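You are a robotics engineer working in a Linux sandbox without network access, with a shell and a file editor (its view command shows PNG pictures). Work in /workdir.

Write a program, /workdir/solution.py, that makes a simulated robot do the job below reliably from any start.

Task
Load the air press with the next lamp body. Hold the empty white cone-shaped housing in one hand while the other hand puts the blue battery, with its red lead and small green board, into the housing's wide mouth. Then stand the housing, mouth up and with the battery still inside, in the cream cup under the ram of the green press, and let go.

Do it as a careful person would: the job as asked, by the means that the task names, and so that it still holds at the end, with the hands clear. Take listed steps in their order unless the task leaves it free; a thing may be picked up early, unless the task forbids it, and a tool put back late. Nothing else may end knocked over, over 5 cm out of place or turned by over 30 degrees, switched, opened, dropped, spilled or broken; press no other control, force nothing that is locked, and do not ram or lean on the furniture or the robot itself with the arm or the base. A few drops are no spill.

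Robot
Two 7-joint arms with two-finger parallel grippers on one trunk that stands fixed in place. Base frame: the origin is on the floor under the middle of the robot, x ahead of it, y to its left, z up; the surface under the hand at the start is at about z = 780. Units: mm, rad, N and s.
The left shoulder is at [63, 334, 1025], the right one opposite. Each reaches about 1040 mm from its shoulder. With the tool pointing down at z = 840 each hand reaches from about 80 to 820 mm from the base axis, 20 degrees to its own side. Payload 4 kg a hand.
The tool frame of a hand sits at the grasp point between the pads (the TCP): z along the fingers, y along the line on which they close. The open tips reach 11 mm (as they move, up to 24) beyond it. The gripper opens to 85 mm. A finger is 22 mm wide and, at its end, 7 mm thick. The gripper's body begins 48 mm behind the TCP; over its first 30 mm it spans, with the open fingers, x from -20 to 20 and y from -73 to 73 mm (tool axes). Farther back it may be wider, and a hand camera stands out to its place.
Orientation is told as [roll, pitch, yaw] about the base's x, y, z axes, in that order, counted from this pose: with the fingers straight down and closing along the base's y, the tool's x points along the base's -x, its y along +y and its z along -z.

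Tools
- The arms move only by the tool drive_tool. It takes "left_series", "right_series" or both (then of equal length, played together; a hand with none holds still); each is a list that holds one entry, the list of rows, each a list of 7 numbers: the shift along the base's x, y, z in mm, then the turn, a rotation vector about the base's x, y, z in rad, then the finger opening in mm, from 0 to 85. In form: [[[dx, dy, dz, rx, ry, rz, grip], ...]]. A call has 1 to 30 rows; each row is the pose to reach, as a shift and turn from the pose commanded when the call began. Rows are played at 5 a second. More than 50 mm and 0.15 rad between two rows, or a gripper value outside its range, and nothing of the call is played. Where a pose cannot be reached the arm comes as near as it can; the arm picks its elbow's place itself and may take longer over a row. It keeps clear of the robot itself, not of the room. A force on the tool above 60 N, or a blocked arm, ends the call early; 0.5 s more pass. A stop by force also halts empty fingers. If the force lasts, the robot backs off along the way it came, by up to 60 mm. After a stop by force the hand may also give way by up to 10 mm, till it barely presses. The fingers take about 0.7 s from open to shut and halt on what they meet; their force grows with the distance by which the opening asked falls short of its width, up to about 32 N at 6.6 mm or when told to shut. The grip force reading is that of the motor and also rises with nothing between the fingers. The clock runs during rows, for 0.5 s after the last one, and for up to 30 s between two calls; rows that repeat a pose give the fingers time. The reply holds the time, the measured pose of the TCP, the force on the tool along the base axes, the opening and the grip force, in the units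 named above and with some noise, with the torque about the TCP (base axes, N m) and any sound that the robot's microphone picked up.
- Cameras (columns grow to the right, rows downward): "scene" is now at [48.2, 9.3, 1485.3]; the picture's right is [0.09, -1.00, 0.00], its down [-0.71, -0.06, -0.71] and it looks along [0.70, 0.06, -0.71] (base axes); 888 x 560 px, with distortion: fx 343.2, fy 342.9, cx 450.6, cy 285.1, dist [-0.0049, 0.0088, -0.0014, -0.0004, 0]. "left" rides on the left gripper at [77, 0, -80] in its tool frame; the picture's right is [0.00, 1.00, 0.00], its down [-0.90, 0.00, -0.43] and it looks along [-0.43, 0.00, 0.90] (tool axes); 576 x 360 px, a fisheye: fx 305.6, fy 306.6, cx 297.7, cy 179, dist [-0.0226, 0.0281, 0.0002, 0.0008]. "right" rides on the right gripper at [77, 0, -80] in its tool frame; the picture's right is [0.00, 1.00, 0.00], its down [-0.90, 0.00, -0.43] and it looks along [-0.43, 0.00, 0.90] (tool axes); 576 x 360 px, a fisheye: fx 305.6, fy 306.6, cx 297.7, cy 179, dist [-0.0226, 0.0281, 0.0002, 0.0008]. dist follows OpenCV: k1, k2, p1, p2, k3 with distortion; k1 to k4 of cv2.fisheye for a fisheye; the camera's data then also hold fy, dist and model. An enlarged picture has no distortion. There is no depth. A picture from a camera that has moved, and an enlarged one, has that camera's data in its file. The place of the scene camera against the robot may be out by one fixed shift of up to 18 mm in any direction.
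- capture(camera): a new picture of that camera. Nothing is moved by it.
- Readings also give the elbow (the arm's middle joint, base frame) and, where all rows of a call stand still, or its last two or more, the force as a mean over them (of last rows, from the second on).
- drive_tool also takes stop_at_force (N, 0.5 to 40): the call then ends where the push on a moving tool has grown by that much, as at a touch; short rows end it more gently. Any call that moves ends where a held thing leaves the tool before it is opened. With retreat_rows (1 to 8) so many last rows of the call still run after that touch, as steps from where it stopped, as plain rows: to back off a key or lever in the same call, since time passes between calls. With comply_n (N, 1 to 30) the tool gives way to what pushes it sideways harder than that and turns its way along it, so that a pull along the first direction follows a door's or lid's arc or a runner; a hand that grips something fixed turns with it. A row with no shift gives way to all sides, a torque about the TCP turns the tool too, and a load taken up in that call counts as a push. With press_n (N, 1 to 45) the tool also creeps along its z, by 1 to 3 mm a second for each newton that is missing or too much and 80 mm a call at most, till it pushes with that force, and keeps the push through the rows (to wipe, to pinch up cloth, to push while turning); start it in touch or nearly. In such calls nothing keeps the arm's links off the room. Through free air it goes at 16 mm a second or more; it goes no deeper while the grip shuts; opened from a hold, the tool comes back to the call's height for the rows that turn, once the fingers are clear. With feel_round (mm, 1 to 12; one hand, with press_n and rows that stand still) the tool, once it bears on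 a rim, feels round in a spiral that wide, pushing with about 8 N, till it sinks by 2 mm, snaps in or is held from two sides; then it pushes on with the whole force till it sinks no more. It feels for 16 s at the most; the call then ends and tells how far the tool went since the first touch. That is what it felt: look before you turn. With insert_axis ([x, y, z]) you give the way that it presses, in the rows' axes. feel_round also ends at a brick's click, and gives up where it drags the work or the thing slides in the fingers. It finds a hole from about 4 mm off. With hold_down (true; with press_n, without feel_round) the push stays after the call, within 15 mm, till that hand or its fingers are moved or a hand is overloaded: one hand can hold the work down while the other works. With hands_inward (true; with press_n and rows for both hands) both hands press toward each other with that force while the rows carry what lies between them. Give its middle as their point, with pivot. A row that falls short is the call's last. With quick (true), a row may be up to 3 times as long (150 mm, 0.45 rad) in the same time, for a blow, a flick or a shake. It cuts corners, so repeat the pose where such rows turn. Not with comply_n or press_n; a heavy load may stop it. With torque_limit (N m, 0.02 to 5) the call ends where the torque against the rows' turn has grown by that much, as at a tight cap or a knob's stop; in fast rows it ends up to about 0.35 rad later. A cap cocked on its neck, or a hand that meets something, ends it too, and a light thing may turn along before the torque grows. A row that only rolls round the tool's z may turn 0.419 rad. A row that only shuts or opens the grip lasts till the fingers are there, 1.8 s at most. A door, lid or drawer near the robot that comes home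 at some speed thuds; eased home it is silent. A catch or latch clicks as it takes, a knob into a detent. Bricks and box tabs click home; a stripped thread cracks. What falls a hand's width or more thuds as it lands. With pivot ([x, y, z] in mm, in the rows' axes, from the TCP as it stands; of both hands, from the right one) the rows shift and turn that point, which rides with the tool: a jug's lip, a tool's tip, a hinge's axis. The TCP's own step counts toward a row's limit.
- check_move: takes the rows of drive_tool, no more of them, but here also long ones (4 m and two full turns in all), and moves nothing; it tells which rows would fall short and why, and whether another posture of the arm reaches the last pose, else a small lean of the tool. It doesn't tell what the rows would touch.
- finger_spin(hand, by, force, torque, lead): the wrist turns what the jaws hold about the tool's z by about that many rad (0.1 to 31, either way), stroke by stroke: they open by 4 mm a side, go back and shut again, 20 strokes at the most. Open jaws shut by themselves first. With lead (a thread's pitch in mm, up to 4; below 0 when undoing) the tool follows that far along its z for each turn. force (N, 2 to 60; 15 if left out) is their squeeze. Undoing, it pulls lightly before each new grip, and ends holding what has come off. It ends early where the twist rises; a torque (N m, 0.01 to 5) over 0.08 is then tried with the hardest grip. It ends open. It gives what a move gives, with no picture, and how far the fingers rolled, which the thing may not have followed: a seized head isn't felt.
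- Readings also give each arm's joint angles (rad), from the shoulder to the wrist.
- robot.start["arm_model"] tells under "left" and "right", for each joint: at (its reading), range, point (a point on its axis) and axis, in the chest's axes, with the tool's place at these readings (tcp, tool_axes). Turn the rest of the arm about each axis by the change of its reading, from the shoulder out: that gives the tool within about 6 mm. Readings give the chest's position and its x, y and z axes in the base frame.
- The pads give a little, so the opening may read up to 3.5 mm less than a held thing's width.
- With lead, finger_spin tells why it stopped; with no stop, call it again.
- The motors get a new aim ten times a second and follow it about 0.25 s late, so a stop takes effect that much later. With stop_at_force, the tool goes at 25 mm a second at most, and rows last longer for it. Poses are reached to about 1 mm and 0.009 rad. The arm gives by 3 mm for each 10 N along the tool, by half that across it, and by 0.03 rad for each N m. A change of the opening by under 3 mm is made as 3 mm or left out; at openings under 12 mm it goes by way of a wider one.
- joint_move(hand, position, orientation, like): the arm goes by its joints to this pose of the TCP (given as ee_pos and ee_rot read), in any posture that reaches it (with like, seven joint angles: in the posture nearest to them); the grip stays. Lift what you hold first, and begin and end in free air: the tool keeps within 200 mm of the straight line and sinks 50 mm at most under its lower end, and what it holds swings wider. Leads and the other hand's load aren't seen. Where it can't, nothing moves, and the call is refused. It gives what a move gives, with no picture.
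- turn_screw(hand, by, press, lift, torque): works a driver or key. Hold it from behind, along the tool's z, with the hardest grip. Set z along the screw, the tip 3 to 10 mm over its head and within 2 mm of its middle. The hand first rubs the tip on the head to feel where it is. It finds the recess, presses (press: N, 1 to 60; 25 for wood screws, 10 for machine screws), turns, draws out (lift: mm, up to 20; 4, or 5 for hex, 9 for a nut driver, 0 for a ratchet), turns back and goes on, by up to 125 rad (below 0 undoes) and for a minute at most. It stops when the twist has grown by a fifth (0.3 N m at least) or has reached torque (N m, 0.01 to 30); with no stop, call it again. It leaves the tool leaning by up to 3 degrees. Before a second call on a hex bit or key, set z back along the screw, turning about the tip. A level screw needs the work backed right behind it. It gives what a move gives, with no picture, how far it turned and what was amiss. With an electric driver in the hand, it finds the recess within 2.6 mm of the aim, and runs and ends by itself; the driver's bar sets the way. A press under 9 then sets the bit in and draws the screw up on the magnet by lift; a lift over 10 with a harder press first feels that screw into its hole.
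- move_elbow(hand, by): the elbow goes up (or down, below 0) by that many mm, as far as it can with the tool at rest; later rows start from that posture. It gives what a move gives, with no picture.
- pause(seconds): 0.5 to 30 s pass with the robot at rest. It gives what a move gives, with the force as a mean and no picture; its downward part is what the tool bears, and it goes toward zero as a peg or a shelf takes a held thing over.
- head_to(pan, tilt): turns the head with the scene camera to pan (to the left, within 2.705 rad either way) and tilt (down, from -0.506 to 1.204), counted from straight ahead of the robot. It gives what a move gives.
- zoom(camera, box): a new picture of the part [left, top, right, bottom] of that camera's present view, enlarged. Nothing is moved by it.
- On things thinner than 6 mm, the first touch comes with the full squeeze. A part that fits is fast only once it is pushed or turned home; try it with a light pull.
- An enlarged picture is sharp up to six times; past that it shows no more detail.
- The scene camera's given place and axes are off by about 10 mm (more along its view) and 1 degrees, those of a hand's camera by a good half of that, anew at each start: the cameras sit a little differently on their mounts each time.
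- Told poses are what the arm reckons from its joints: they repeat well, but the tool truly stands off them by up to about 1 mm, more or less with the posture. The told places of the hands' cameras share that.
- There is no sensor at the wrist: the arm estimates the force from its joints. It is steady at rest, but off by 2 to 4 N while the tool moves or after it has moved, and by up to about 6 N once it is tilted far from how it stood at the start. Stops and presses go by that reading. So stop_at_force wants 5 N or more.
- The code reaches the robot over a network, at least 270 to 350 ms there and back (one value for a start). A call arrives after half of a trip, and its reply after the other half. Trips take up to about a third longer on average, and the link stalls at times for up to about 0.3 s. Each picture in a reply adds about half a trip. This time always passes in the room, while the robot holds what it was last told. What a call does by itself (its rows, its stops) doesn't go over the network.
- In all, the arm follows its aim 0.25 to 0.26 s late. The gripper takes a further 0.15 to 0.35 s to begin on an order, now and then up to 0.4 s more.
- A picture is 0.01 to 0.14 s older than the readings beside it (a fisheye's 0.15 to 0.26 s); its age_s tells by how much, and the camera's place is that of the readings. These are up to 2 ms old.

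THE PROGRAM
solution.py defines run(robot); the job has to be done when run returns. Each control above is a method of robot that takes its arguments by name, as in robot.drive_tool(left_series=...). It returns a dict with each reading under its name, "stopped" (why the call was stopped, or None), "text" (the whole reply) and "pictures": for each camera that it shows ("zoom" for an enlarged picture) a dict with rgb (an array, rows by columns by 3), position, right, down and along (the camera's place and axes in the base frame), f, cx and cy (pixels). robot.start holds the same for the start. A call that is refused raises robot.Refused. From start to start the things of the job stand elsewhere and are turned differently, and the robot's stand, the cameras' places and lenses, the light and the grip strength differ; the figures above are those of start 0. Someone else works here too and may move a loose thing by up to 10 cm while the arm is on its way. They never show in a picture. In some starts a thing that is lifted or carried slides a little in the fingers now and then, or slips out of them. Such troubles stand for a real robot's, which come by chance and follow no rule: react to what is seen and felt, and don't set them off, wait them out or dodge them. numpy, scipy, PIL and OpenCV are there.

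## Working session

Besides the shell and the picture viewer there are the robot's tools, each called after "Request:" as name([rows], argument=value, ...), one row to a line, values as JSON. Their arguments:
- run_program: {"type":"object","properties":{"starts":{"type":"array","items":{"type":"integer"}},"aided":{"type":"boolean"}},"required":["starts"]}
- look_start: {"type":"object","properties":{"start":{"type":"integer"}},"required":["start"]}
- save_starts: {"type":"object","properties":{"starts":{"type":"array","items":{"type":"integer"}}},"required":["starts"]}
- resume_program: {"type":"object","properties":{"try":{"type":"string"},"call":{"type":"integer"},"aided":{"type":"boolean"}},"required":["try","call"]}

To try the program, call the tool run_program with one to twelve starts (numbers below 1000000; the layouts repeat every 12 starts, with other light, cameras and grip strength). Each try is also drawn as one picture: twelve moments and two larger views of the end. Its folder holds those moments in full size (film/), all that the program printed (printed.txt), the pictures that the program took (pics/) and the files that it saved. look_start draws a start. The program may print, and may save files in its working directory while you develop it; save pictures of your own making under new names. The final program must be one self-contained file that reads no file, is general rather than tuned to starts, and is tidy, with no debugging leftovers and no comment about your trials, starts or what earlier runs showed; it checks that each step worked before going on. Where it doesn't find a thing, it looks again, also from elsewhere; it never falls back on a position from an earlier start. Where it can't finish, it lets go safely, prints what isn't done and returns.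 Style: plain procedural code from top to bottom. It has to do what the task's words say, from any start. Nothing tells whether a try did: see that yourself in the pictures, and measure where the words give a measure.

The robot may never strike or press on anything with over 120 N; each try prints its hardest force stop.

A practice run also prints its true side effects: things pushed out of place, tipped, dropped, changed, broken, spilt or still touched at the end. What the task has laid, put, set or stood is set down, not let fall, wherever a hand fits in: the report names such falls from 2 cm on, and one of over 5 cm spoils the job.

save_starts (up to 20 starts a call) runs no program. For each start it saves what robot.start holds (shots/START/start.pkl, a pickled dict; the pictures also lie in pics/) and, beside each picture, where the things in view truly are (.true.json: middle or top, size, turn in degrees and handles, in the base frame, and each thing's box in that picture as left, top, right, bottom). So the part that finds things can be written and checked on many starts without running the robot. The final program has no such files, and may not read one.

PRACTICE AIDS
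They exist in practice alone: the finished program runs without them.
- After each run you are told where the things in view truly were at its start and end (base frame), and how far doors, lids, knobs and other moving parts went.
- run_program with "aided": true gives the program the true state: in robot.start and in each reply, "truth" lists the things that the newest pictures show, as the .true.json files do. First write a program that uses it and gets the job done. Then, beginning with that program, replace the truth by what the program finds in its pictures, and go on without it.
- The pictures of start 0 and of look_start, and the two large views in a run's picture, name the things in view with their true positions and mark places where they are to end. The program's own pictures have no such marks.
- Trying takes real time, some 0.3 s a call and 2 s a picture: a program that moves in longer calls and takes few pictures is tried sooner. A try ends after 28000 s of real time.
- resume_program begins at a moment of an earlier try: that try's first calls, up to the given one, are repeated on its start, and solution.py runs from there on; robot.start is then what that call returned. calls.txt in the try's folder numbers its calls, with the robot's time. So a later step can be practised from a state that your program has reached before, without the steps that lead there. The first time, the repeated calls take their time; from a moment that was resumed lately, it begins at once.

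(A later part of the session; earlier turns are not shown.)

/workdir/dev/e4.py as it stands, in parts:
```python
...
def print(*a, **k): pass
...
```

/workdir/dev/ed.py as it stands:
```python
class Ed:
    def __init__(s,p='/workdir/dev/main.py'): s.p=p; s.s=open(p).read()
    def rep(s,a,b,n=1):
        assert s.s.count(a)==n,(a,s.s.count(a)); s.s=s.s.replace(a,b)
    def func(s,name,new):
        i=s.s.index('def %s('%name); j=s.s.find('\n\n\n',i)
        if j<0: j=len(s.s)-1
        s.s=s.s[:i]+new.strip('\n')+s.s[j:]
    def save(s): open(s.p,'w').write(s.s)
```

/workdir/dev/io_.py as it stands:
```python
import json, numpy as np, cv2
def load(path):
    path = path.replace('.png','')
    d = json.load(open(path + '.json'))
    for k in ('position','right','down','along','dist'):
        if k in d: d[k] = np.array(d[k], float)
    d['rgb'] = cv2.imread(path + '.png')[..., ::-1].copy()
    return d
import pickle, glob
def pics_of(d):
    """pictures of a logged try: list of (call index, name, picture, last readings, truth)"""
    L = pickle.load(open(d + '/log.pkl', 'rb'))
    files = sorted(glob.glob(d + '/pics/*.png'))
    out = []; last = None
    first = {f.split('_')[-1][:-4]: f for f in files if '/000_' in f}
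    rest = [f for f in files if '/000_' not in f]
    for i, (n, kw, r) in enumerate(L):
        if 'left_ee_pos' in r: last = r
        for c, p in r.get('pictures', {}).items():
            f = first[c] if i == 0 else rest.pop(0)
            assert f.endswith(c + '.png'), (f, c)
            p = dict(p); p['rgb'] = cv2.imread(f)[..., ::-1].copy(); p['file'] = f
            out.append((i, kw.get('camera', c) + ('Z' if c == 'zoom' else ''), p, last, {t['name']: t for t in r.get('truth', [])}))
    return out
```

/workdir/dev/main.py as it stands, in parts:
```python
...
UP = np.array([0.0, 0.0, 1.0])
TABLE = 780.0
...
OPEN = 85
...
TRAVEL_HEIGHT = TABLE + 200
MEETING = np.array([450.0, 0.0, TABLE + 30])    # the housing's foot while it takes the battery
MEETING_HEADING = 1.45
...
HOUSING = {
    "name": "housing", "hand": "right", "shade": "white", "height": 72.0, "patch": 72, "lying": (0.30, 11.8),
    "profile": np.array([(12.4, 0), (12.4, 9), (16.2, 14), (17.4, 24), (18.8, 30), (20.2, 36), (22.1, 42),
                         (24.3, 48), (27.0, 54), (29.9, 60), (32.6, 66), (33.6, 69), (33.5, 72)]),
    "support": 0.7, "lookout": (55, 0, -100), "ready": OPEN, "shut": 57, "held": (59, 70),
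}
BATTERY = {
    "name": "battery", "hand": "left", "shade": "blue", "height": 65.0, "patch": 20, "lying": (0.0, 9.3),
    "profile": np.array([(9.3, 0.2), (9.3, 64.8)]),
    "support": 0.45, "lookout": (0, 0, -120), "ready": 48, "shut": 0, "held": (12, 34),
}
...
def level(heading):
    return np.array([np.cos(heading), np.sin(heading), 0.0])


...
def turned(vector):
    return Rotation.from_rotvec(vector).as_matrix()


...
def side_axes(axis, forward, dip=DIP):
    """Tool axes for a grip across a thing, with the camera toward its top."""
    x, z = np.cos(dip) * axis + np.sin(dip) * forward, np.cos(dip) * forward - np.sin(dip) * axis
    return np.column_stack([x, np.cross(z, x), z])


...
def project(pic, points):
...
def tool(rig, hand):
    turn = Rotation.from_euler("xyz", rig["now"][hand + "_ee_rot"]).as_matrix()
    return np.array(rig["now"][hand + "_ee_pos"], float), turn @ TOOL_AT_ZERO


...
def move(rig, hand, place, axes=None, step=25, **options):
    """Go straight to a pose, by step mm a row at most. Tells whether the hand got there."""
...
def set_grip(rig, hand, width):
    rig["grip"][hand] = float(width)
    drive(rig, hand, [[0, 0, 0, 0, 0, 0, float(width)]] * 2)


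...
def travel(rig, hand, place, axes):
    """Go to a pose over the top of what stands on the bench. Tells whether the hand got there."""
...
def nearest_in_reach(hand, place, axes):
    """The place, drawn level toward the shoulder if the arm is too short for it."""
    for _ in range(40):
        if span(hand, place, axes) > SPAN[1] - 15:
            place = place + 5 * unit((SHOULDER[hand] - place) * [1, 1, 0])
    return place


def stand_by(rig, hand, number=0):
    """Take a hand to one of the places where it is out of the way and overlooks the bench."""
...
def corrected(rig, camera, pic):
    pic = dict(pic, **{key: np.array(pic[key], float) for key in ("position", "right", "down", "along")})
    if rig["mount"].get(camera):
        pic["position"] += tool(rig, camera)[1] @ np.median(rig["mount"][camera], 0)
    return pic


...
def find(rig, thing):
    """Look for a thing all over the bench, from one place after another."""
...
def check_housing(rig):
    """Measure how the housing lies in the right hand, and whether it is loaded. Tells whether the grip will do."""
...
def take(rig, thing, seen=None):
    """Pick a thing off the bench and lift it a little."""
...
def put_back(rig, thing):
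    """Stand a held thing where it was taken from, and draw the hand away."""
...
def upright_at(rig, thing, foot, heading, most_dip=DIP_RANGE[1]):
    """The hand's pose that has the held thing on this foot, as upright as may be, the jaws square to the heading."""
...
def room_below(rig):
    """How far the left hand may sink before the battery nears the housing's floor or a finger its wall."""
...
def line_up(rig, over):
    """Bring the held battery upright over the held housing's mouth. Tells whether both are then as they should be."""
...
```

Request:
run_program(starts=[32,33,34,35,36,37,38,39,40,41])

```text
start 32: the program ran to its end; ended at 144 s after 87 calls; force stops 0; side effects: none; picture: runs/010_start32/film.png
truly, at the start (base frame, mm): fitted housing middle [580.0, 0.0, 816.0], turned -90.0 degrees; battery middle [750.0, 200.0, 812.0], turned -90.0 degrees; press nest top [826.0, -246.0, 871.0], turned -78.0 degrees; press ram middle [826.0, -246.0, 1079.0], slid to 0.0 (shut 0.0, open 105.0); green press button middle [746.0, -141.0, 857.0], slid to -0.0 (shut 0.0, open 5.0); driver board middle [750.0, 188.0, 834.0], turned to 0.0 degrees (shut 0.0, open 170.0); thin nylon block middle [755.0, -228.0, 840.0], turned -78.0 degrees
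truly, at the end (base frame, mm): fitted housing middle [826.0, -246.0, 907.0], turned -121.0 degrees; battery middle [821.0, -247.0, 909.0], turned -165.0 degrees; press nest top [826.0, -246.0, 871.0], turned -78.0 degrees; battery lead middle [804.0, -252.0, 946.0], turned to 0.0 degrees (shut 0.0, open 110.0); battery lead middle [814.0, -253.0, 949.0], turned to 1.0 degrees (shut 0.0, open 110.0); driver board middle [806.0, -250.0, 928.0], turned to 0.5 degrees (shut 0.0, open 170.0); battery lead middle [822.0, -251.0, 949.0], turned to 0.0 degrees (shut 0.0, open 110.0); battery lead middle [824.0, -247.0, 946.0], turned to 0.9 degrees (shut 0.0, open 110.0); thin nylon block middle [755.0, -228.0, 840.0], turned -78.0 degrees; press ram middle [826.0, -246.0, 1079.0], slid to 0.0 (shut 0.0, open 105.0); green press button middle [746.0, -141.0, 857.0], slid to -0.0 (shut 0.0, open 5.0); air hose middle [883.0, -216.0, 913.0]; thick nylon block middle [883.0, -216.0, 848.0], turned -78.0 degrees; red air valve lever middle [955.0, -480.0, 885.0], turned to 0.0 degrees (shut 0.0, open 90.0)
truly, parts that move: press ram slides from 0 (shut) to 105 (open) mm: 0 at the start, 0 to 0 on the way, 0 at the end; green press button slides from 0 (shut) to 5 (open) mm: -0 at the start, -0 to -0 on the way, -0 at the end; driver board turns from 0 (shut) to 170 (open) degrees: 0 at the start, -0.3 to 0.5 on the way, 0.5 at the end; battery lead turns from 0 (shut) to 110 (open) degrees: 0.3 at the start, 0.3 to 0.3 on the way, 0.3 at the end; battery lead turns from 0 (shut) to 110 (open) degrees: 0.2 at the start, 0.2 to 0.2 on the way, 0.2 at the end; red air valve lever turns from 0 (shut) to 90 (open) degrees: 0 at the start, 0 to 0 on the way, 0 at the end; battery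 lead turns from 0 (shut) to 110 (open) degrees: -0 at the start, -0 to -0 on the way, -0 at the end; battery lead turns from 0 (shut) to 110 (open) degrees: 0 at the start, 0 to 0 on the way, 0 at the end
The housing stands in the cup of the press with the battery inside.

start 33: the program ran to its end; ended at 138 s after 85 calls; force stops 0; side effects: none; picture: runs/010_start33/film.png
truly, at the start (base frame, mm): fitted housing middle [480.0, -100.0, 816.0], turned -90.0 degrees; battery middle [650.0, 100.0, 812.0], turned -90.0 degrees; press nest top [726.0, -346.0, 871.0], turned -78.0 degrees; green press button middle [646.0, -241.0, 857.0], slid to -0.0 (shut 0.0, open 5.0); press ram middle [726.0, -346.0, 1079.0], slid to 0.0 (shut 0.0, open 105.0); driver board middle [650.0, 88.0, 834.0], turned to 0.0 degrees (shut 0.0, open 170.0); thin nylon block middle [655.0, -328.0, 840.0], turned -78.0 degrees; air hose middle [783.0, -316.0, 913.0]
truly, at the end (base frame, mm): fitted housing middle [726.0, -346.0, 907.0], turned -136.0 degrees; battery middle [721.0, -348.0, 909.0], turned -163.0 degrees; press nest top [726.0, -346.0, 871.0], turned -78.0 degrees; battery lead middle [706.0, -355.0, 946.0], turned to -0.2 degrees (shut 0.0, open 110.0); battery lead middle [715.0, -356.0, 949.0], turned to 0.9 degrees (shut 0.0, open 110.0); driver board middle [707.0, -352.0, 928.0], turned to 0.1 degrees (shut 0.0, open 170.0); battery lead middle [724.0, -353.0, 949.0], turned to -0.7 degrees (shut 0.0, open 110.0); battery lead middle [725.0, -349.0, 945.0], turned to 0.8 degrees (shut 0.0, open 110.0); thin nylon block middle [655.0, -328.0, 840.0], turned -78.0 degrees; press ram middle [726.0, -346.0, 1079.0], slid to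 0.0 (shut 0.0, open 105.0); green press button middle [646.0, -241.0, 857.0], slid to -0.0 (shut 0.0, open 5.0); air hose middle [783.0, -316.0, 913.0]; thick nylon block middle [783.0, -316.0, 848.0], turned -78.0 degrees; red air valve lever middle [855.0, -580.0, 885.0], turned to 0.0 degrees (shut 0.0, open 90.0)
truly, parts that move: green press button slides from 0 (shut) to 5 (open) mm: -0 at the start, -0 to -0 on the way, -0 at the end; press ram slides from 0 (shut) to 105 (open) mm: 0 at the start, 0 to 0 on the way, 0 at the end; driver board turns from 0 (shut) to 170 (open) degrees: 0 at the start, 0 to 0.2 on the way, 0.1 at the end; battery lead turns from 0 (shut) to 110 (open) degrees: 0.3 at the start, 0.3 to 0.3 on the way, 0.3 at the end; battery lead turns from 0 (shut) to 110 (open) degrees: -0 at the start, -0 to -0 on the way, -0 at the end; battery lead turns from 0 (shut) to 110 (open) degrees: 0.2 at the start, 0.2 to 0.2 on the way, 0.2 at the end; red air valve lever turns from 0 (shut) to 90 (open) degrees: 0 at the start, 0 to 0 on the way, 0 at the end; battery lead turns from 0 (shut) to 110 (open) degrees: 0 at the start, 0 to 0 on the way, 0 at the end
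The housing stands in the cup of the press with the battery inside.

start 34: the program ran to its end; ended at 140 s after 82 calls; force stops 0; side effects: none; picture: runs/010_start34/film.png
truly, at the start (base frame, mm): fitted housing middle [480.0, -50.0, 816.0], turned -90.0 degrees; battery middle [650.0, 150.0, 812.0], turned -90.0 degrees; press nest top [726.0, -296.0, 871.0], turned -78.0 degrees; press ram middle [726.0, -296.0, 1079.0], slid to 0.0 (shut 0.0, open 105.0); green press button middle [646.0, -191.0, 857.0], slid to -0.0 (shut 0.0, open 5.0); thin nylon block middle [655.0, -278.0, 840.0], turned -78.0 degrees; driver board middle [650.0, 138.0, 834.0], turned to 0.0 degrees (shut 0.0, open 170.0)
truly, at the end (base frame, mm): fitted housing middle [725.0, -295.0, 907.0], turned -139.0 degrees; battery middle [720.0, -296.0, 909.0], turned -151.0 degrees; press nest top [726.0, -296.0, 871.0], turned -78.0 degrees; battery lead middle [705.0, -304.0, 945.0], turned to 0.4 degrees (shut 0.0, open 110.0); battery lead middle [715.0, -303.0, 949.0], turned to 0.9 degrees (shut 0.0, open 110.0); driver board middle [707.0, -302.0, 928.0], turned to 1.8 degrees (shut 0.0, open 170.0); battery lead middle [723.0, -298.0, 949.0], turned to -1.1 degrees (shut 0.0, open 110.0); battery lead middle [723.0, -295.0, 945.0], turned to 0.6 degrees (shut 0.0, open 110.0); thin nylon block middle [655.0, -278.0, 840.0], turned -78.0 degrees; press ram middle [726.0, -296.0, 1079.0], slid to 0.0 (shut 0.0, open 105.0); green press button middle [646.0, -191.0, 857.0], slid to -0.0 (shut 0.0, open 5.0); air hose middle [783.0, -266.0, 913.0]; thick nylon block middle [783.0, -266.0, 848.0], turned -78.0 degrees; red air valve lever middle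 [855.0, -530.0, 885.0], turned to 0.0 degrees (shut 0.0, open 90.0)
truly, parts that move: press ram slides from 0 (shut) to 105 (open) mm: 0 at the start, 0 to 0 on the way, 0 at the end; green press button slides from 0 (shut) to 5 (open) mm: -0 at the start, -0 to -0 on the way, -0 at the end; driver board turns from 0 (shut) to 170 (open) degrees: 0 at the start, 0 to 1.8 on the way, 1.8 at the end; battery lead turns from 0 (shut) to 110 (open) degrees: 0.3 at the start, 0.3 to 0.3 on the way, 0.3 at the end; battery lead turns from 0 (shut) to 110 (open) degrees: -0 at the start, -0 to -0 on the way, -0 at the end; battery lead turns from 0 (shut) to 110 (open) degrees: 0.2 at the start, 0.2 to 0.2 on the way, 0.2 at the end; red air valve lever turns from 0 (shut) to 90 (open) degrees: 0 at the start, 0 to 0 on the way, 0 at the end; battery lead turns from 0 (shut) to 110 (open) degrees: 0 at the start, 0 to 0 on the way, 0 at the end
The housing stands in the cup of the press with the battery inside.

start 35: the program ran to its end; ended at 136 s after 86 calls; force stops 0; side effects: none; picture: runs/010_start35/film.png
truly, at the start (base frame, mm): fitted housing middle [480.0, -150.0, 816.0], turned -90.0 degrees; battery middle [650.0, 50.0, 812.0], turned -90.0 degrees; press nest top [726.0, -396.0, 871.0], turned -78.0 degrees; driver board middle [650.0, 38.0, 834.0], turned to 0.0 degrees (shut 0.0, open 170.0); press ram middle [726.0, -396.0, 1079.0], slid to 0.0 (shut 0.0, open 105.0); green press button middle [646.0, -291.0, 857.0], slid to -0.0 (shut 0.0, open 5.0)
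truly, at the end (base frame, mm): fitted housing middle [725.0, -396.0, 907.0], turned -145.0 degrees; battery middle [721.0, -397.0, 909.0], turned -160.0 degrees; press nest top [726.0, -396.0, 871.0], turned -78.0 degrees; battery lead middle [705.0, -405.0, 946.0], turned to -0.4 degrees (shut 0.0, open 110.0); battery lead middle [715.0, -406.0, 949.0], turned to 0.8 degrees (shut 0.0, open 110.0); driver board middle [707.0, -403.0, 928.0], turned to -0.5 degrees (shut 0.0, open 170.0); battery lead middle [723.0, -403.0, 949.0], turned to -0.7 degrees (shut 0.0, open 110.0); battery lead middle [724.0, -399.0, 945.0], turned to 0.9 degrees (shut 0.0, open 110.0); thin nylon block middle [655.0, -378.0, 840.0], turned -78.0 degrees; press ram middle [726.0, -396.0, 1079.0], slid to 0.0 (shut 0.0, open 105.0); green press button middle [646.0, -291.0, 857.0], slid to -0.0 (shut 0.0, open 5.0); air hose middle [783.0, -366.0, 913.0]; thick nylon block middle [783.0, -366.0, 848.0], turned -78.0 degrees; red air valve lever middle [855.0, -630.0, 885.0], turned to 0.0 degrees (shut 0.0, open 90.0)
truly, parts that move: driver board turns from 0 (shut) to 170 (open) degrees: 0 at the start, -0.6 to 0.5 on the way, -0.5 at the end; press ram slides from 0 (shut) to 105 (open) mm: 0 at the start, 0 to 0 on the way, 0 at the end; green press button slides from 0 (shut) to 5 (open) mm: -0 at the start, -0 to -0 on the way, -0 at the end; battery lead turns from 0 (shut) to 110 (open) degrees: 0.3 at the start, 0.3 to 0.3 on the way, 0.3 at the end; battery lead turns from 0 (shut) to 110 (open) degrees: -0 at the start, -0 to -0 on the way, -0 at the end; battery lead turns from 0 (shut) to 110 (open) degrees: 0.2 at the start, 0.2 to 0.2 on the way, 0.2 at the end; red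 air valve lever turns from 0 (shut) to 90 (open) degrees: 0 at the start, 0 to 0 on the way, 0 at the end; battery lead turns from 0 (shut) to 110 (open) degrees: 0 at the start, 0 to 0 on the way, 0 at the end
The housing stands in the cup of the press with the battery inside.

start 36: the program ran to its end; ended at 139 s after 87 calls; force stops 0; side effects: none; picture: runs/010_start36/film.png
truly, at the start (base frame, mm): fitted housing middle [530.0, -50.0, 816.0], turned -90.0 degrees; battery middle [700.0, 150.0, 812.0], turned -90.0 degrees; press nest top [776.0, -296.0, 871.0], turned -78.0 degrees; press ram middle [776.0, -296.0, 1079.0], slid to 0.0 (shut 0.0, open 105.0); green press button middle [696.0, -191.0, 857.0], slid to -0.0 (shut 0.0, open 5.0); thin nylon block middle [705.0, -278.0, 840.0], turned -78.0 degrees
truly, at the end (base frame, mm): fitted housing middle [776.0, -296.0, 907.0], turned -135.0 degrees; battery middle [771.0, -297.0, 910.0], turned -157.0 degrees; press nest top [776.0, -296.0, 871.0], turned -78.0 degrees; battery lead middle [756.0, -305.0, 946.0], turned to 0.4 degrees (shut 0.0, open 110.0); battery lead middle [766.0, -304.0, 949.0], turned to 1.0 degrees (shut 0.0, open 110.0); driver board middle [758.0, -303.0, 928.0], turned to 1.0 degrees (shut 0.0, open 170.0); battery lead middle [774.0, -301.0, 950.0], turned to -0.4 degrees (shut 0.0, open 110.0); battery lead middle [775.0, -297.0, 946.0], turned to 0.6 degrees (shut 0.0, open 110.0); press ram middle [776.0, -296.0, 1079.0], slid to 0.0 (shut 0.0, open 105.0); thin nylon block middle [705.0, -278.0, 840.0], turned -78.0 degrees; green press button middle [696.0, -191.0, 857.0], slid to -0.0 (shut 0.0, open 5.0); air hose middle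 [833.0, -266.0, 913.0]; thick nylon block middle [833.0, -266.0, 848.0], turned -78.0 degrees; red air valve lever middle [905.0, -530.0, 885.0], turned to 0.0 degrees (shut 0.0, open 90.0)
truly, parts that move: press ram slides from 0 (shut) to 105 (open) mm: 0 at the start, 0 to 0 on the way, 0 at the end; green press button slides from 0 (shut) to 5 (open) mm: -0 at the start, -0 to -0 on the way, -0 at the end; driver board turns from 0 (shut) to 170 (open) degrees: 0 at the start, 0 to 1 on the way, 1 at the end; battery lead turns from 0 (shut) to 110 (open) degrees: 0.3 at the start, 0.3 to 0.3 on the way, 0.3 at the end; battery lead turns from 0 (shut) to 110 (open) degrees: 0.2 at the start, 0.2 to 0.2 on the way, 0.2 at the end; red air valve lever turns from 0 (shut) to 90 (open) degrees: 0 at the start, 0 to 0 on the way, 0 at the end; battery lead turns from 0 (shut) to 110 (open) degrees: -0 at the start, -0 to -0 on the way, -0 at the end; battery lead turns from 0 (shut) to 110 (open) degrees: 0 at the start, 0 to 0 on the way, 0 at the end
The housing stands in the cup of the press with the battery inside.

start 37: the program ran to its end; ended at 161 s after 97 calls; force stops 0; side effects: none; picture: runs/010_start37/film.png
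truly, at the start (base frame, mm): fitted housing middle [480.0, -50.0, 816.0], turned -90.0 degrees; battery middle [650.0, 150.0, 812.0], turned -90.0 degrees; press nest top [726.0, -296.0, 871.0], turned -78.0 degrees; press ram middle [726.0, -296.0, 1079.0], slid to 0.0 (shut 0.0, open 105.0); green press button middle [646.0, -191.0, 857.0], slid to -0.0 (shut 0.0, open 5.0); thin nylon block middle [655.0, -278.0, 840.0], turned -78.0 degrees; driver board middle [650.0, 138.0, 834.0], turned to 0.0 degrees (shut 0.0, open 170.0); air hose middle [783.0, -266.0, 913.0]; thick nylon block middle [783.0, -266.0, 848.0], turned -78.0 degrees
truly, at the end (base frame, mm): fitted housing middle [725.0, -296.0, 907.0], turned -146.0 degrees; battery middle [733.0, -291.0, 908.0], turned -167.0 degrees; press nest top [726.0, -296.0, 871.0], turned -78.0 degrees; driver board middle [727.0, -291.0, 931.0], turned to 0.7 degrees (shut 0.0, open 170.0); battery lead middle [733.0, -290.0, 948.0], turned to -0.7 degrees (shut 0.0, open 110.0); battery lead middle [742.0, -291.0, 948.0], turned to 1.2 degrees (shut 0.0, open 110.0); battery lead middle [751.0, -289.0, 944.0], turned to -0.7 degrees (shut 0.0, open 110.0); press ram middle [726.0, -296.0, 1079.0], slid to 0.0 (shut 0.0, open 105.0); thin nylon block middle [655.0, -278.0, 840.0], turned -78.0 degrees; battery lead middle [750.0, -286.0, 940.0], turned to 1.3 degrees (shut 0.0, open 110.0); green press button middle [646.0, -191.0, 857.0], slid to -0.0 (shut 0.0, open 5.0); air hose middle [783.0, -266.0, 913.0]; thick nylon block middle [783.0, -266.0, 848.0], turned -78.0 degrees; red air valve lever middle [855.0, -530.0, 885.0], turned to 0.0 degrees (shut 0.0, open 90.0)
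truly, parts that move: press ram slides from 0 (shut) to 105 (open) mm: 0 at the start, 0 to 0 on the way, 0 at the end; green press button slides from 0 (shut) to 5 (open) mm: -0 at the start, -0 to -0 on the way, -0 at the end; driver board turns from 0 (shut) to 170 (open) degrees: 0 at the start, 0 to 0.7 on the way, 0.7 at the end; battery lead turns from 0 (shut) to 110 (open) degrees: 0.3 at the start, 0.3 to 0.3 on the way, 0.3 at the end; battery lead turns from 0 (shut) to 110 (open) degrees: -0 at the start, -0 to -0 on the way, -0 at the end; battery lead turns from 0 (shut) to 110 (open) degrees: 0.2 at the start, 0.2 to 0.2 on the way, 0.2 at the end; red air valve lever turns from 0 (shut) to 90 (open) degrees: 0 at the start, 0 to 0 on the way, 0 at the end; battery lead turns from 0 (shut) to 110 (open) degrees: 0 at the start, 0 to 0 on the way, 0 at the end
The housing stands in the cup of the press with the battery inside.

start 38: the program ran to its end; ended at 137 s after 82 calls; force stops 0; side effects: none; picture: runs/010_start38/film.png
truly, at the start (base frame, mm): fitted housing middle [580.0, -100.0, 816.0], turned -90.0 degrees; battery middle [750.0, 100.0, 812.0], turned -90.0 degrees; press nest top [826.0, -346.0, 871.0], turned -78.0 degrees; green press button middle [746.0, -241.0, 857.0], slid to -0.0 (shut 0.0, open 5.0); press ram middle [826.0, -346.0, 1079.0], slid to 0.0 (shut 0.0, open 105.0); thin nylon block middle [755.0, -328.0, 840.0], turned -78.0 degrees
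truly, at the end (base frame, mm): fitted housing middle [826.0, -346.0, 907.0], turned -121.0 degrees; battery middle [822.0, -338.0, 908.0], turned -168.0 degrees; press nest top [826.0, -346.0, 871.0], turned -78.0 degrees; battery lead middle [808.0, -334.0, 947.0], turned to 7.0 degrees (shut 0.0, open 110.0); driver board middle [809.0, -337.0, 929.0], turned to 3.8 degrees (shut 0.0, open 170.0); battery lead middle [818.0, -334.0, 949.0], turned to 1.3 degrees (shut 0.0, open 110.0); battery lead middle [826.0, -332.0, 947.0], turned to -1.6 degrees (shut 0.0, open 110.0); battery lead middle [827.0, -330.0, 943.0], turned to -7.5 degrees (shut 0.0, open 110.0); thin nylon block middle [755.0, -328.0, 840.0], turned -78.0 degrees; press ram middle [826.0, -346.0, 1079.0], slid to 0.0 (shut 0.0, open 105.0); green press button middle [746.0, -241.0, 857.0], slid to -0.0 (shut 0.0, open 5.0); air hose middle [883.0, -316.0, 913.0]; thick nylon block middle [883.0, -316.0, 848.0], turned -78.0 degrees; red air valve lever middle [955.0, -580.0, 885.0], turned to 0.0 degrees (shut 0.0, open 90.0)
truly, parts that move: green press button slides from 0 (shut) to 5 (open) mm: -0 at the start, -0 to -0 on the way, -0 at the end; press ram slides from 0 (shut) to 105 (open) mm: 0 at the start, 0 to 0 on the way, 0 at the end; driver board turns from 0 (shut) to 170 (open) degrees: 0 at the start, 0 to 3.8 on the way, 3.8 at the end; battery lead turns from 0 (shut) to 110 (open) degrees: 0.3 at the start, -2.4 to 0.3 on the way, -2.4 at the end; battery lead turns from 0 (shut) to 110 (open) degrees: 0.2 at the start, 0.2 to 0.2 on the way, 0.2 at the end; red air valve lever turns from 0 (shut) to 90 (open) degrees: 0 at the start, 0 to 0 on the way, 0 at the end; battery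 lead turns from 0 (shut) to 110 (open) degrees: -0 at the start, -0 to -0 on the way, -0 at the end; battery lead turns from 0 (shut) to 110 (open) degrees: 0 at the start, 0 to 0 on the way, 0 at the end
The housing stands in the cup of the press with the battery inside.

start 39: the program ran to its end; ended at 143 s after 87 calls; force stops 0; side effects: none; picture: runs/010_start39/film.png
truly, at the start (base frame, mm): fitted housing middle [480.0, -50.0, 816.0], turned -90.0 degrees; battery middle [650.0, 150.0, 812.0], turned -90.0 degrees; press nest top [726.0, -296.0, 871.0], turned -78.0 degrees; driver board middle [650.0, 138.0, 834.0], turned to 0.0 degrees (shut 0.0, open 170.0); press ram middle [726.0, -296.0, 1079.0], slid to 0.0 (shut 0.0, open 105.0); green press button middle [646.0, -191.0, 857.0], slid to -0.0 (shut 0.0, open 5.0); thin nylon block middle [655.0, -278.0, 840.0], turned -78.0 degrees
truly, at the end (base frame, mm): fitted housing middle [725.0, -296.0, 907.0], turned -144.0 degrees; battery middle [721.0, -297.0, 909.0], turned -178.0 degrees; press nest top [726.0, -296.0, 871.0], turned -78.0 degrees; battery lead middle [704.0, -302.0, 946.0], turned to -0.4 degrees (shut 0.0, open 110.0); battery lead middle [713.0, -305.0, 948.0], turned to 0.8 degrees (shut 0.0, open 110.0); driver board middle [706.0, -298.0, 928.0], turned to -2.2 degrees (shut 0.0, open 170.0); battery lead middle [722.0, -304.0, 949.0], turned to -0.7 degrees (shut 0.0, open 110.0); battery lead middle [724.0, -301.0, 945.0], turned to -0.1 degrees (shut 0.0, open 110.0); press ram middle [726.0, -296.0, 1079.0], slid to 0.0 (shut 0.0, open 105.0); thin nylon block middle [655.0, -278.0, 840.0], turned -78.0 degrees; green press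 button middle [646.0, -191.0, 857.0], slid to -0.0 (shut 0.0, open 5.0); air hose middle [783.0, -266.0, 913.0]; thick nylon block middle [783.0, -266.0, 848.0], turned -78.0 degrees; red air valve lever middle [855.0, -530.0, 885.0], turned to 0.0 degrees (shut 0.0, open 90.0)
truly, parts that move: driver board turns from 0 (shut) to 170 (open) degrees: 0 at the start, -2.2 to 0.2 on the way, -2.2 at the end; press ram slides from 0 (shut) to 105 (open) mm: 0 at the start, 0 to 0 on the way, 0 at the end; green press button slides from 0 (shut) to 5 (open) mm: -0 at the start, -0 to -0 on the way, -0 at the end; battery lead turns from 0 (shut) to 110 (open) degrees: 0.3 at the start, 0.3 to 0.3 on the way, 0.3 at the end; battery lead turns from 0 (shut) to 110 (open) degrees: -0 at the start, -0 to -0 on the way, -0 at the end; battery lead turns from 0 (shut) to 110 (open) degrees: 0.2 at the start, 0.2 to 0.2 on the way, 0.2 at the end; red air valve lever turns from 0 (shut) to 90 (open) degrees: 0 at the start, 0 to 0 on the way, 0 at the end; battery lead turns from 0 (shut) to 110 (open) degrees: 0.3 at the start, 0.3 to 0.3 on the way, 0.3 at the end
The housing stands in the cup of the press with the battery inside.

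start 40: the program ran to its end; ended at 138 s after 82 calls; force stops 0; side effects: none; picture: runs/010_start40/film.png
truly, at the start (base frame, mm): fitted housing middle [530.0, -100.0, 816.0], turned -90.0 degrees; battery middle [700.0, 100.0, 812.0], turned -90.0 degrees; press nest top [776.0, -346.0, 871.0], turned -78.0 degrees; press ram middle [776.0, -346.0, 1079.0], slid to 0.0 (shut 0.0, open 105.0); green press button middle [696.0, -241.0, 857.0], slid to -0.0 (shut 0.0, open 5.0); thin nylon block middle [705.0, -328.0, 840.0], turned -78.0 degrees; air hose middle [833.0, -316.0, 913.0]
truly, at the end (base frame, mm): fitted housing middle [776.0, -346.0, 907.0], turned -130.0 degrees; battery middle [782.0, -340.0, 908.0], turned -154.0 degrees; press nest top [776.0, -346.0, 871.0], turned -78.0 degrees; driver board middle [776.0, -342.0, 931.0], turned to 0.3 degrees (shut 0.0, open 170.0); battery lead middle [782.0, -340.0, 948.0], turned to -1.0 degrees (shut 0.0, open 110.0); battery lead middle [792.0, -339.0, 947.0], turned to -0.2 degrees (shut 0.0, open 110.0); battery lead middle [799.0, -334.0, 944.0], turned to -5.2 degrees (shut 0.0, open 110.0); battery lead middle [798.0, -331.0, 940.0], turned to 0.9 degrees (shut 0.0, open 110.0); thin nylon block middle [705.0, -328.0, 840.0], turned -78.0 degrees; press ram middle [776.0, -346.0, 1079.0], slid to 0.0 (shut 0.0, open 105.0); green press button middle [696.0, -241.0, 857.0], slid to -0.0 (shut 0.0, open 5.0); air hose middle [833.0, -316.0, 913.0]; thick nylon block middle [833.0, -316.0, 848.0], turned -78.0 degrees; red air valve lever middle [905.0, -580.0, 885.0], turned to 0.0 degrees (shut 0.0, open 90.0)
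truly, parts that move: press ram slides from 0 (shut) to 105 (open) mm: 0 at the start, 0 to 0 on the way, 0 at the end; green press button slides from 0 (shut) to 5 (open) mm: -0 at the start, -0 to -0 on the way, -0 at the end; driver board turns from 0 (shut) to 170 (open) degrees: 0 at the start, 0 to 0.5 on the way, 0.3 at the end; battery lead turns from 0 (shut) to 110 (open) degrees: 0.3 at the start, 0.3 to 0.3 on the way, 0.3 at the end; battery lead turns from 0 (shut) to 110 (open) degrees: -0 at the start, -0 to -0 on the way, -0 at the end; battery lead turns from 0 (shut) to 110 (open) degrees: 0.2 at the start, 0.2 to 0.2 on the way, 0.2 at the end; red air valve lever turns from 0 (shut) to 90 (open) degrees: 0 at the start, 0 to 0 on the way, 0 at the end; battery lead turns from 0 (shut) to 110 (open) degrees: 0 at the start, 0 to 0 on the way, 0 at the end
The housing stands in the cup of the press with the battery inside.

start 41: the program ran to its end; ended at 136 s after 82 calls; force stops 0; side effects: none; picture: runs/010_start41/film.png
truly, at the start (base frame, mm): fitted housing middle [480.0, -50.0, 816.0], turned -90.0 degrees; battery middle [650.0, 150.0, 812.0], turned -90.0 degrees; press nest top [726.0, -296.0, 871.0], turned -78.0 degrees; press ram middle [726.0, -296.0, 1079.0], slid to 0.0 (shut 0.0, open 105.0); driver board middle [650.0, 138.0, 834.0], turned to 0.0 degrees (shut 0.0, open 170.0); green press button middle [646.0, -191.0, 857.0], slid to -0.0 (shut 0.0, open 5.0)
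truly, at the end (base frame, mm): fitted housing middle [726.0, -295.0, 907.0], turned -139.0 degrees; battery middle [721.0, -298.0, 909.0], turned -179.0 degrees; press nest top [726.0, -296.0, 871.0], turned -78.0 degrees; battery lead middle [705.0, -303.0, 946.0], turned to -0.6 degrees (shut 0.0, open 110.0); battery lead middle [714.0, -306.0, 948.0], turned to 0.8 degrees (shut 0.0, open 110.0); driver board middle [707.0, -299.0, 928.0], turned to -1.6 degrees (shut 0.0, open 170.0); battery lead middle [723.0, -306.0, 949.0], turned to -1.7 degrees (shut 0.0, open 110.0); battery lead middle [725.0, -302.0, 945.0], turned to -0.1 degrees (shut 0.0, open 110.0); thin nylon block middle [655.0, -278.0, 840.0], turned -78.0 degrees; press ram middle [726.0, -296.0, 1079.0], slid to 0.0 (shut 0.0, open 105.0); green press button middle [646.0, -191.0, 857.0], slid to -0.0 (shut 0.0, open 5.0); air hose middle [783.0, -266.0, 913.0]; thick nylon block middle [783.0, -266.0, 848.0], turned -78.0 degrees; red air valve lever middle [855.0, -530.0, 885.0], turned to 0.0 degrees (shut 0.0, open 90.0)
truly, parts that move: press ram slides from 0 (shut) to 105 (open) mm: 0 at the start, 0 to 0 on the way, 0 at the end; driver board turns from 0 (shut) to 170 (open) degrees: 0 at the start, -1.6 to 1 on the way, -1.6 at the end; green press button slides from 0 (shut) to 5 (open) mm: -0 at the start, -0 to -0 on the way, -0 at the end; battery lead turns from 0 (shut) to 110 (open) degrees: 0.3 at the start, 0.3 to 0.3 on the way, 0.3 at the end; battery lead turns from 0 (shut) to 110 (open) degrees: -0 at the start, -0 to -0 on the way, -0 at the end; battery lead turns from 0 (shut) to 110 (open) degrees: 0.2 at the start, 0.2 to 0.2 on the way, 0.2 at the end; red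 air valve lever turns from 0 (shut) to 90 (open) degrees: 0 at the start, 0 to 0 on the way, 0 at the end; battery lead turns from 0 (shut) to 110 (open) degrees: 0 at the start, 0 to 0 on the way, 0 at the end
The housing stands in the cup of the press with the battery inside.
```

```bash
cd /workdir && cp dev/main.py dev/main_v2.py && cat > dev/summ.py <<'E'
import sys,re,glob,numpy as np,pickle
for d in sorted(glob.glob(sys.argv[1]),key=lambda d:int(d.split('start')[1])):
    t=open(d+'/log.txt').read()
    ev=[]
    ev+=['apprF#'+c for c in re.findall(r'approach#(\d+) .*-> \(False',t)]
    ev+=['None:%s#%s'%m for m in re.findall(r'\n(sight|see_rim|cup_near)#(\d+) .*-> None',t)]
    ev+=['%sF#%s'%m for m in re.findall(r'\n(check_battery|load_battery|lower_into_cup|stand_in_cup)#(\d+) .*-> False',t)]
    ev+=['put#'+c for c in re.findall(r'put_back#(\d+)',t)]
    ev+=['stop#'+c for c in re.findall(r'  #(\d+) .*STOP',t)]
    w=[float(x) for x in re.findall(r'right \[.*?\] w([\d.]+) g(?:[1-9]\d)',t)]
    for e,s in re.findall(r'see_rim#\d+ \(\[(.*?)\].*?-> \(\[(.*?\], \[.*?)\]',t):
        f,a=[np.array(x.split(),float) for x in s.split('], [')]
        dd=f+72*a-np.array(e.split(),float)
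        if np.linalg.norm(dd[:2])>4 or a[2]<0.997: ev.append('slide%s t%.0f'%(dd.round(0),np.degrees(np.arcsin(np.hypot(*a[:2])))))
    s=re.findall(r'sight#\d+ \((?:left|right), (\w+).*?-> \(\[(.*?)\]',t)
    last={k:v for k,v in s}
    print(d[5:],'w%.1f-%.1f'%(min(w),max(w)) if w else '',' '.join(ev)[:300],'|',*last.values(), 'room',re.findall(r'room_below.*-> (.*)',t), 'EXC' if 'Traceback' in t else '')
E
python dev/summ.py 'runs/010*'
```

```text
010_start32 w62.6-63.4 stop#77 | 580.3 -0.9 780.0 750.1 199.1 780.0 room ['78.54'] 
010_start33 w62.7-62.7 apprF#38 | 480.0 -100.8 780.0 650.2 97.7 780.0 room ['77.13'] 
010_start34 w62.1-62.4  | 480.2 -50.9 780.0 650.4 150.1 780.0 room ['76.69'] 
010_start35 w61.6-63.2 None:sight#18 stop#64 slide[-5.  0. -1.] t7 | 480.0 -150.4 780.0 650.9 50.5 780.0 room ['78.63'] 
010_start36 w60.8-61.3 stop#77 | 529.2 -50.5 780.0 700.4 150.9 780.0 room ['77.48'] 
010_start37 w61.6-62.9 stop#77 stop#82 stop#87 | 479.8 -50.5 780.0 650.2 150.4 780.0 room ['77.96'] 
010_start38 w62.6-62.6  | 579.9 -100.0 780.0 749.9 100.8 780.0 room ['76.97'] 
010_start39 w62.4-62.9 stop#77 | 479.7 -50.7 780.0 649.2 149.6 780.0 room ['76.44'] 
010_start40 w62.9-62.9  | 530.9 -101.5 780.0 700.6 101.0 780.0 room ['77.48'] 
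010_start41 w62.4-62.4  | 480.7 -50.2 780.0 649.8 148.4 780.0 room ['77.65'] 
```

View /workdir/runs/010_start38/film.png

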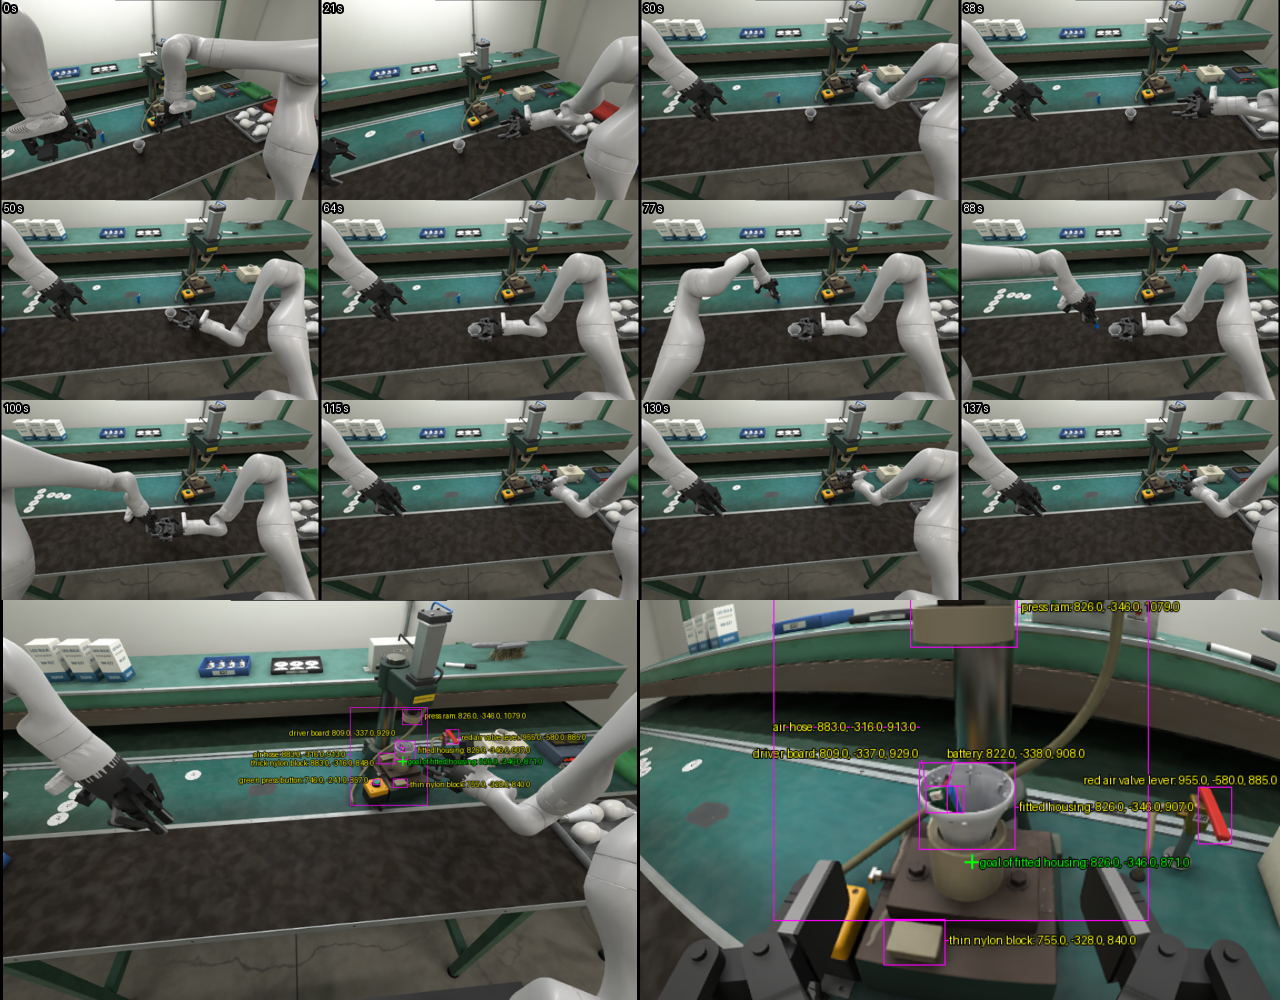

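```bash
cd /workdir && cat > dev/plan.py <<'E'
import sys; sys.path.insert(0,'dev')
import numpy as np, cv2, main as M
from io_ import pics_of
ims=[]
for run in sys.argv[1:]:
    p=[p for i,c,p,l,t in pics_of(run) if c=='scene'][-1]; p=M.corrected({'mount':{}},'x',p)
    y,x=np.meshgrid(np.arange(900,-1100,-2.),np.arange(1100,200,-2.))
    uv=M.project(p,np.stack([x,y,0*x+780],-1))
    im=cv2.remap(p['rgb'],uv.astype(np.float32),None,cv2.INTER_LINEAR)
    for yy in range(-1000,900,200): cv2.line(im,((900-yy)//2,0),((900-yy)//2,450),(255,255,0),1); cv2.putText(im,str(yy),((900-yy)//2+2,12),0,0.4,(255,0,255))
    for xx in range(300,1100,200): cv2.line(im,(0,(1100-xx)//2),(1000,(1100-xx)//2),(255,255,0),1); cv2.putText(im,str(xx),(2,(1100-xx)//2-2),0,0.4,(255,0,255))
    ims.append(im)
cv2.imwrite('dev/o.png',np.vstack(ims)[...,::-1])
E
python dev/plan.py runs/010_start32 runs/010_start35; grep -v fit# runs/010_start33/log.txt | cut -c1-200 | sed -n 26,33p;  cut -c1-200 runs/010_start35/log.txt | sed -n '/sight#18/,+6p'; grep -B8 "sight#18" runs/010_start35/log.txt | grep fit; grep -v fit# runs/010_start37/log.txt | cut -c1-120 | sed -n '/#74 /,$p'
```

```text
sight#38 (left, battery, [687.7 123.5 780.0]) -> ([649.9 97.1 780.0], [0.000 0.000 1.000], [-0.030 -1.000 0.000])
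approach#38 (battery, ([687.7 123.5 780.0], [0.000 0.000 1.000], [0.020 -1.000 0.000])) -> (False, ([649.9 97.1 780.0], [0.000 0.000 1.000], [-0.030 -1.000 0.000]))
  #39 71s drive left [651.6, 142.8, 962.3] w85.1 g0.1 F[0.0, -0.6, 0.3] q0.0 0.8 -0.2 1.0 -0.2 1.3 -1.7   | 
sight#41 (left, battery, [649.9 97.1 780.0]) -> ([650.2 97.5 780.0], [0.000 0.000 1.000], [-0.030 -1.000 0.000])
  #42 74s drive left [651.6, 118.4, 901.1] w85.1 g0.1 F[0.4, -0.2, 1.0] q0.1 0.8 -0.2 1.1 -0.2 1.1 -1.7   | 
sight#44 (left, battery, [650.2 97.5 780.0]) -> ([650.2 98.1 780.0], [0.000 0.000 1.000], [-0.030 -1.000 0.000])
  #45 79s drive left [649.8, 102.0, 849.9] w48.3 g0.2 F[0.7, -0.6, 1.0] q0.1 0.9 -0.2 1.2 -0.2 1.0 -1.7   | 
sight#47 (left, battery, [650.2 98.1 780.0]) -> ([650.2 97.7 780.0], [0.000 0.000 1.000], [0.070 -0.998 0.000])
sight#18 (scene, housing) -> None
      fit#19 ([456.4 -301.9 1006.2], [-0.000 0.000 1.000], 0.83)
      fit#20 ([478.2 -150.8 779.1], [0.000 -0.000 1.000], 0.97)
      fit#20 ([472.8 -159.2 778.4], [0.434 0.834 0.342], 0.31)
sight#20 (right, housing) -> ([478.1 -151.3 780.0], [0.000 0.000 1.000], None)
  #21 46s drive right [441.1, -232.5, 979.7] w85.2 g0.0 F[-0.9, 3.1, -0.7] q-0.7 0.7 -0.1 2.3 1.8 -1.4 -0.1   | 
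  #22 47s drive right [441.9, -232.6, 914.5] w85.2 g0.0 F[-0.8, 2.1, -2.3] q-0.7 0.9 -0.1 2.3 1.8 -1.3 0.0   | 
      fit#16 ([455.2 -153.9 780.1], [0.000 0.000 1.000], 0.68)
      fit#16 ([492.6 -208.2 801.9], [-0.417 0.901 0.120], 0.46)
      fit#17 ([661.3 497.1 764.8], [-0.000 0.000 1.000], 0.24)
      fit#17 ([671.9 553.8 788.0], [0.715 -0.655 0.243], 0.44)
      fit#18 ([925.2 -541.4 764.2], [-0.000 -0.000 1.000], 0.21)
      fit#18 ([939.1 -593.8 782.5], [0.036 0.950 0.310], 0.28)
```

View /workdir/dev/o.png

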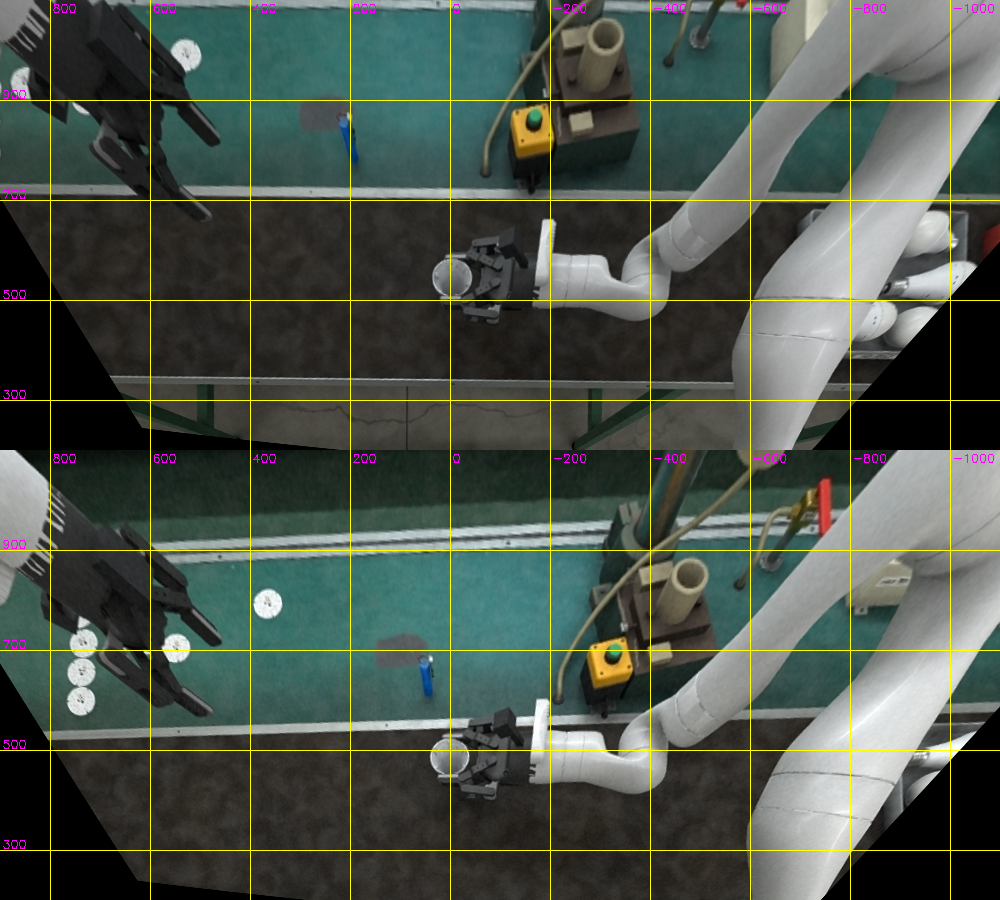

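```bash
cd /workdir && PYTHONPATH=dev python - <<'E'
from ed import Ed
e=Ed()
e.rep('''"support": 0.7, "lookout"''','''"support": 0.6, "lookout"''')
e.rep('''MEETING_HEADING = 1.45
''','''MEETING_HEADING = 1.45
ASIDE = np.array([450.0, -300.0, TABLE + 100])  # the same, out of the left hand's way
TURNING = np.array([620.0, 0.0, TRAVEL_HEIGHT])  # where the right hand turns a lying housing upright
TURNING_HEADING = 0.55
''')
e.rep('''for lean in (0.9, 1.1, 1.3)]''','''for lean in (0.9, 1.1, 1.3, 1.5)]''')
e.rep('''hold_out(rig, np.r_[MEETING[0], max(seen[0][1] - 200, -420), MEETING[2]])''','''hold_out(rig, ASIDE)''')
e.func('hold_out','''
def hold_out(rig, foot):
    """Hold the housing upright over the bench, with the hand to the right of it."""
    if tool(rig, "right")[1][2, 0] < 0.6:
        travel(rig, "right", TURNING, side_axes(UP, level(TURNING_HEADING), 1.4))
        move(rig, "right", TURNING, side_axes(UP, level(TURNING_HEADING)))
    place, axes = upright_at(rig, HOUSING, foot, MEETING_HEADING)
    if tool(rig, "right")[0][2] < TRAVEL_HEIGHT - 20:
        move(rig, "right", place, axes)
    else:
        travel(rig, "right", place, axes)
''')
e.save()
E
cat > dev/T1.py <<'E'

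# ---- dev: drop the battery again and again
_do_job = do_job
def do_job(rig):
    rng = np.random.default_rng(int(abs(rig["now"]["left_ee_pos"][0]) * 10))
    stand_by(rig, "left"); stand_by(rig, "right")
    take(rig, HOUSING); hold_out(rig, MEETING); check_housing(rig)
    home = None
    for k in range(5):
        TXT.append('ROUND %d' % k)
        seen = find(rig, BATTERY)
        if seen[0][0] < 600 and seen[0][1] < 150: hold_out(rig, ASIDE)
        take(rig, BATTERY, seen)
        if home is None: home = rig["taken from"]["battery"]
        hold_out(rig, MEETING)
        over = MEETING + 87 * UP
        place, axes = upright_at(rig, BATTERY, over, MEETING_HEADING)
        travel(rig, "left", place + 90 * level(MEETING_HEADING), axes)
        ok = line_up(rig, over)
        TXT.append('RESULT %d line_up %s room %.1f lean %.2f' % (k, ok, room_below(rig), np.arccos(-tool(rig, "left")[1][2, 2])))
        move(rig, "left", place + 100 * level(MEETING_HEADING) + 20 * UP)
        t = rng.uniform(0, 1)
        foot = (1 - t) * home + t * np.array([460, 95, 780]) + rng.uniform(30, 130) * UP
        place, axes = upright_at(rig, BATTERY, foot, MEETING_HEADING)
        move(rig, "left", nearest_in_reach("left", place, axes), axes)
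        set_grip(rig, "left", OPEN)
        stand_by(rig, "left")
    put_back(rig, HOUSING)
    _do_job(rig)
E
cat > dev/T2.py <<'E'

# ---- dev: drop the housing again and again
_do_job = do_job
def do_job(rig):
    rng = np.random.default_rng(int(abs(rig["now"]["left_ee_pos"][0]) * 10))
    stand_by(rig, "left"); stand_by(rig, "right")
    for k in range(5):
        TXT.append('ROUND %d' % k)
        take(rig, HOUSING); hold_out(rig, MEETING)
        TXT.append('RESULT %d check %s' % (k, check_housing(rig)))
        t = rng.uniform(0, 0.6)
        foot = (1 - t) * MEETING + t * np.array([600, -330, 920]) + rng.uniform(0, 50) * UP
        move(rig, "right", *upright_at(rig, HOUSING, foot, 1.45 - 0.4 * t))
        move(rig, "right", tool(rig, "right")[0], turned(rng.normal(size=3) * 0.15) @ tool(rig, "right")[1])
        set_grip(rig, "right", OPEN)
        stand_by(rig, "right")
    _do_job(rig)
E
cat dev/main.py dev/logw.py dev/T1.py > solution.py
```

```text
(no output)
```

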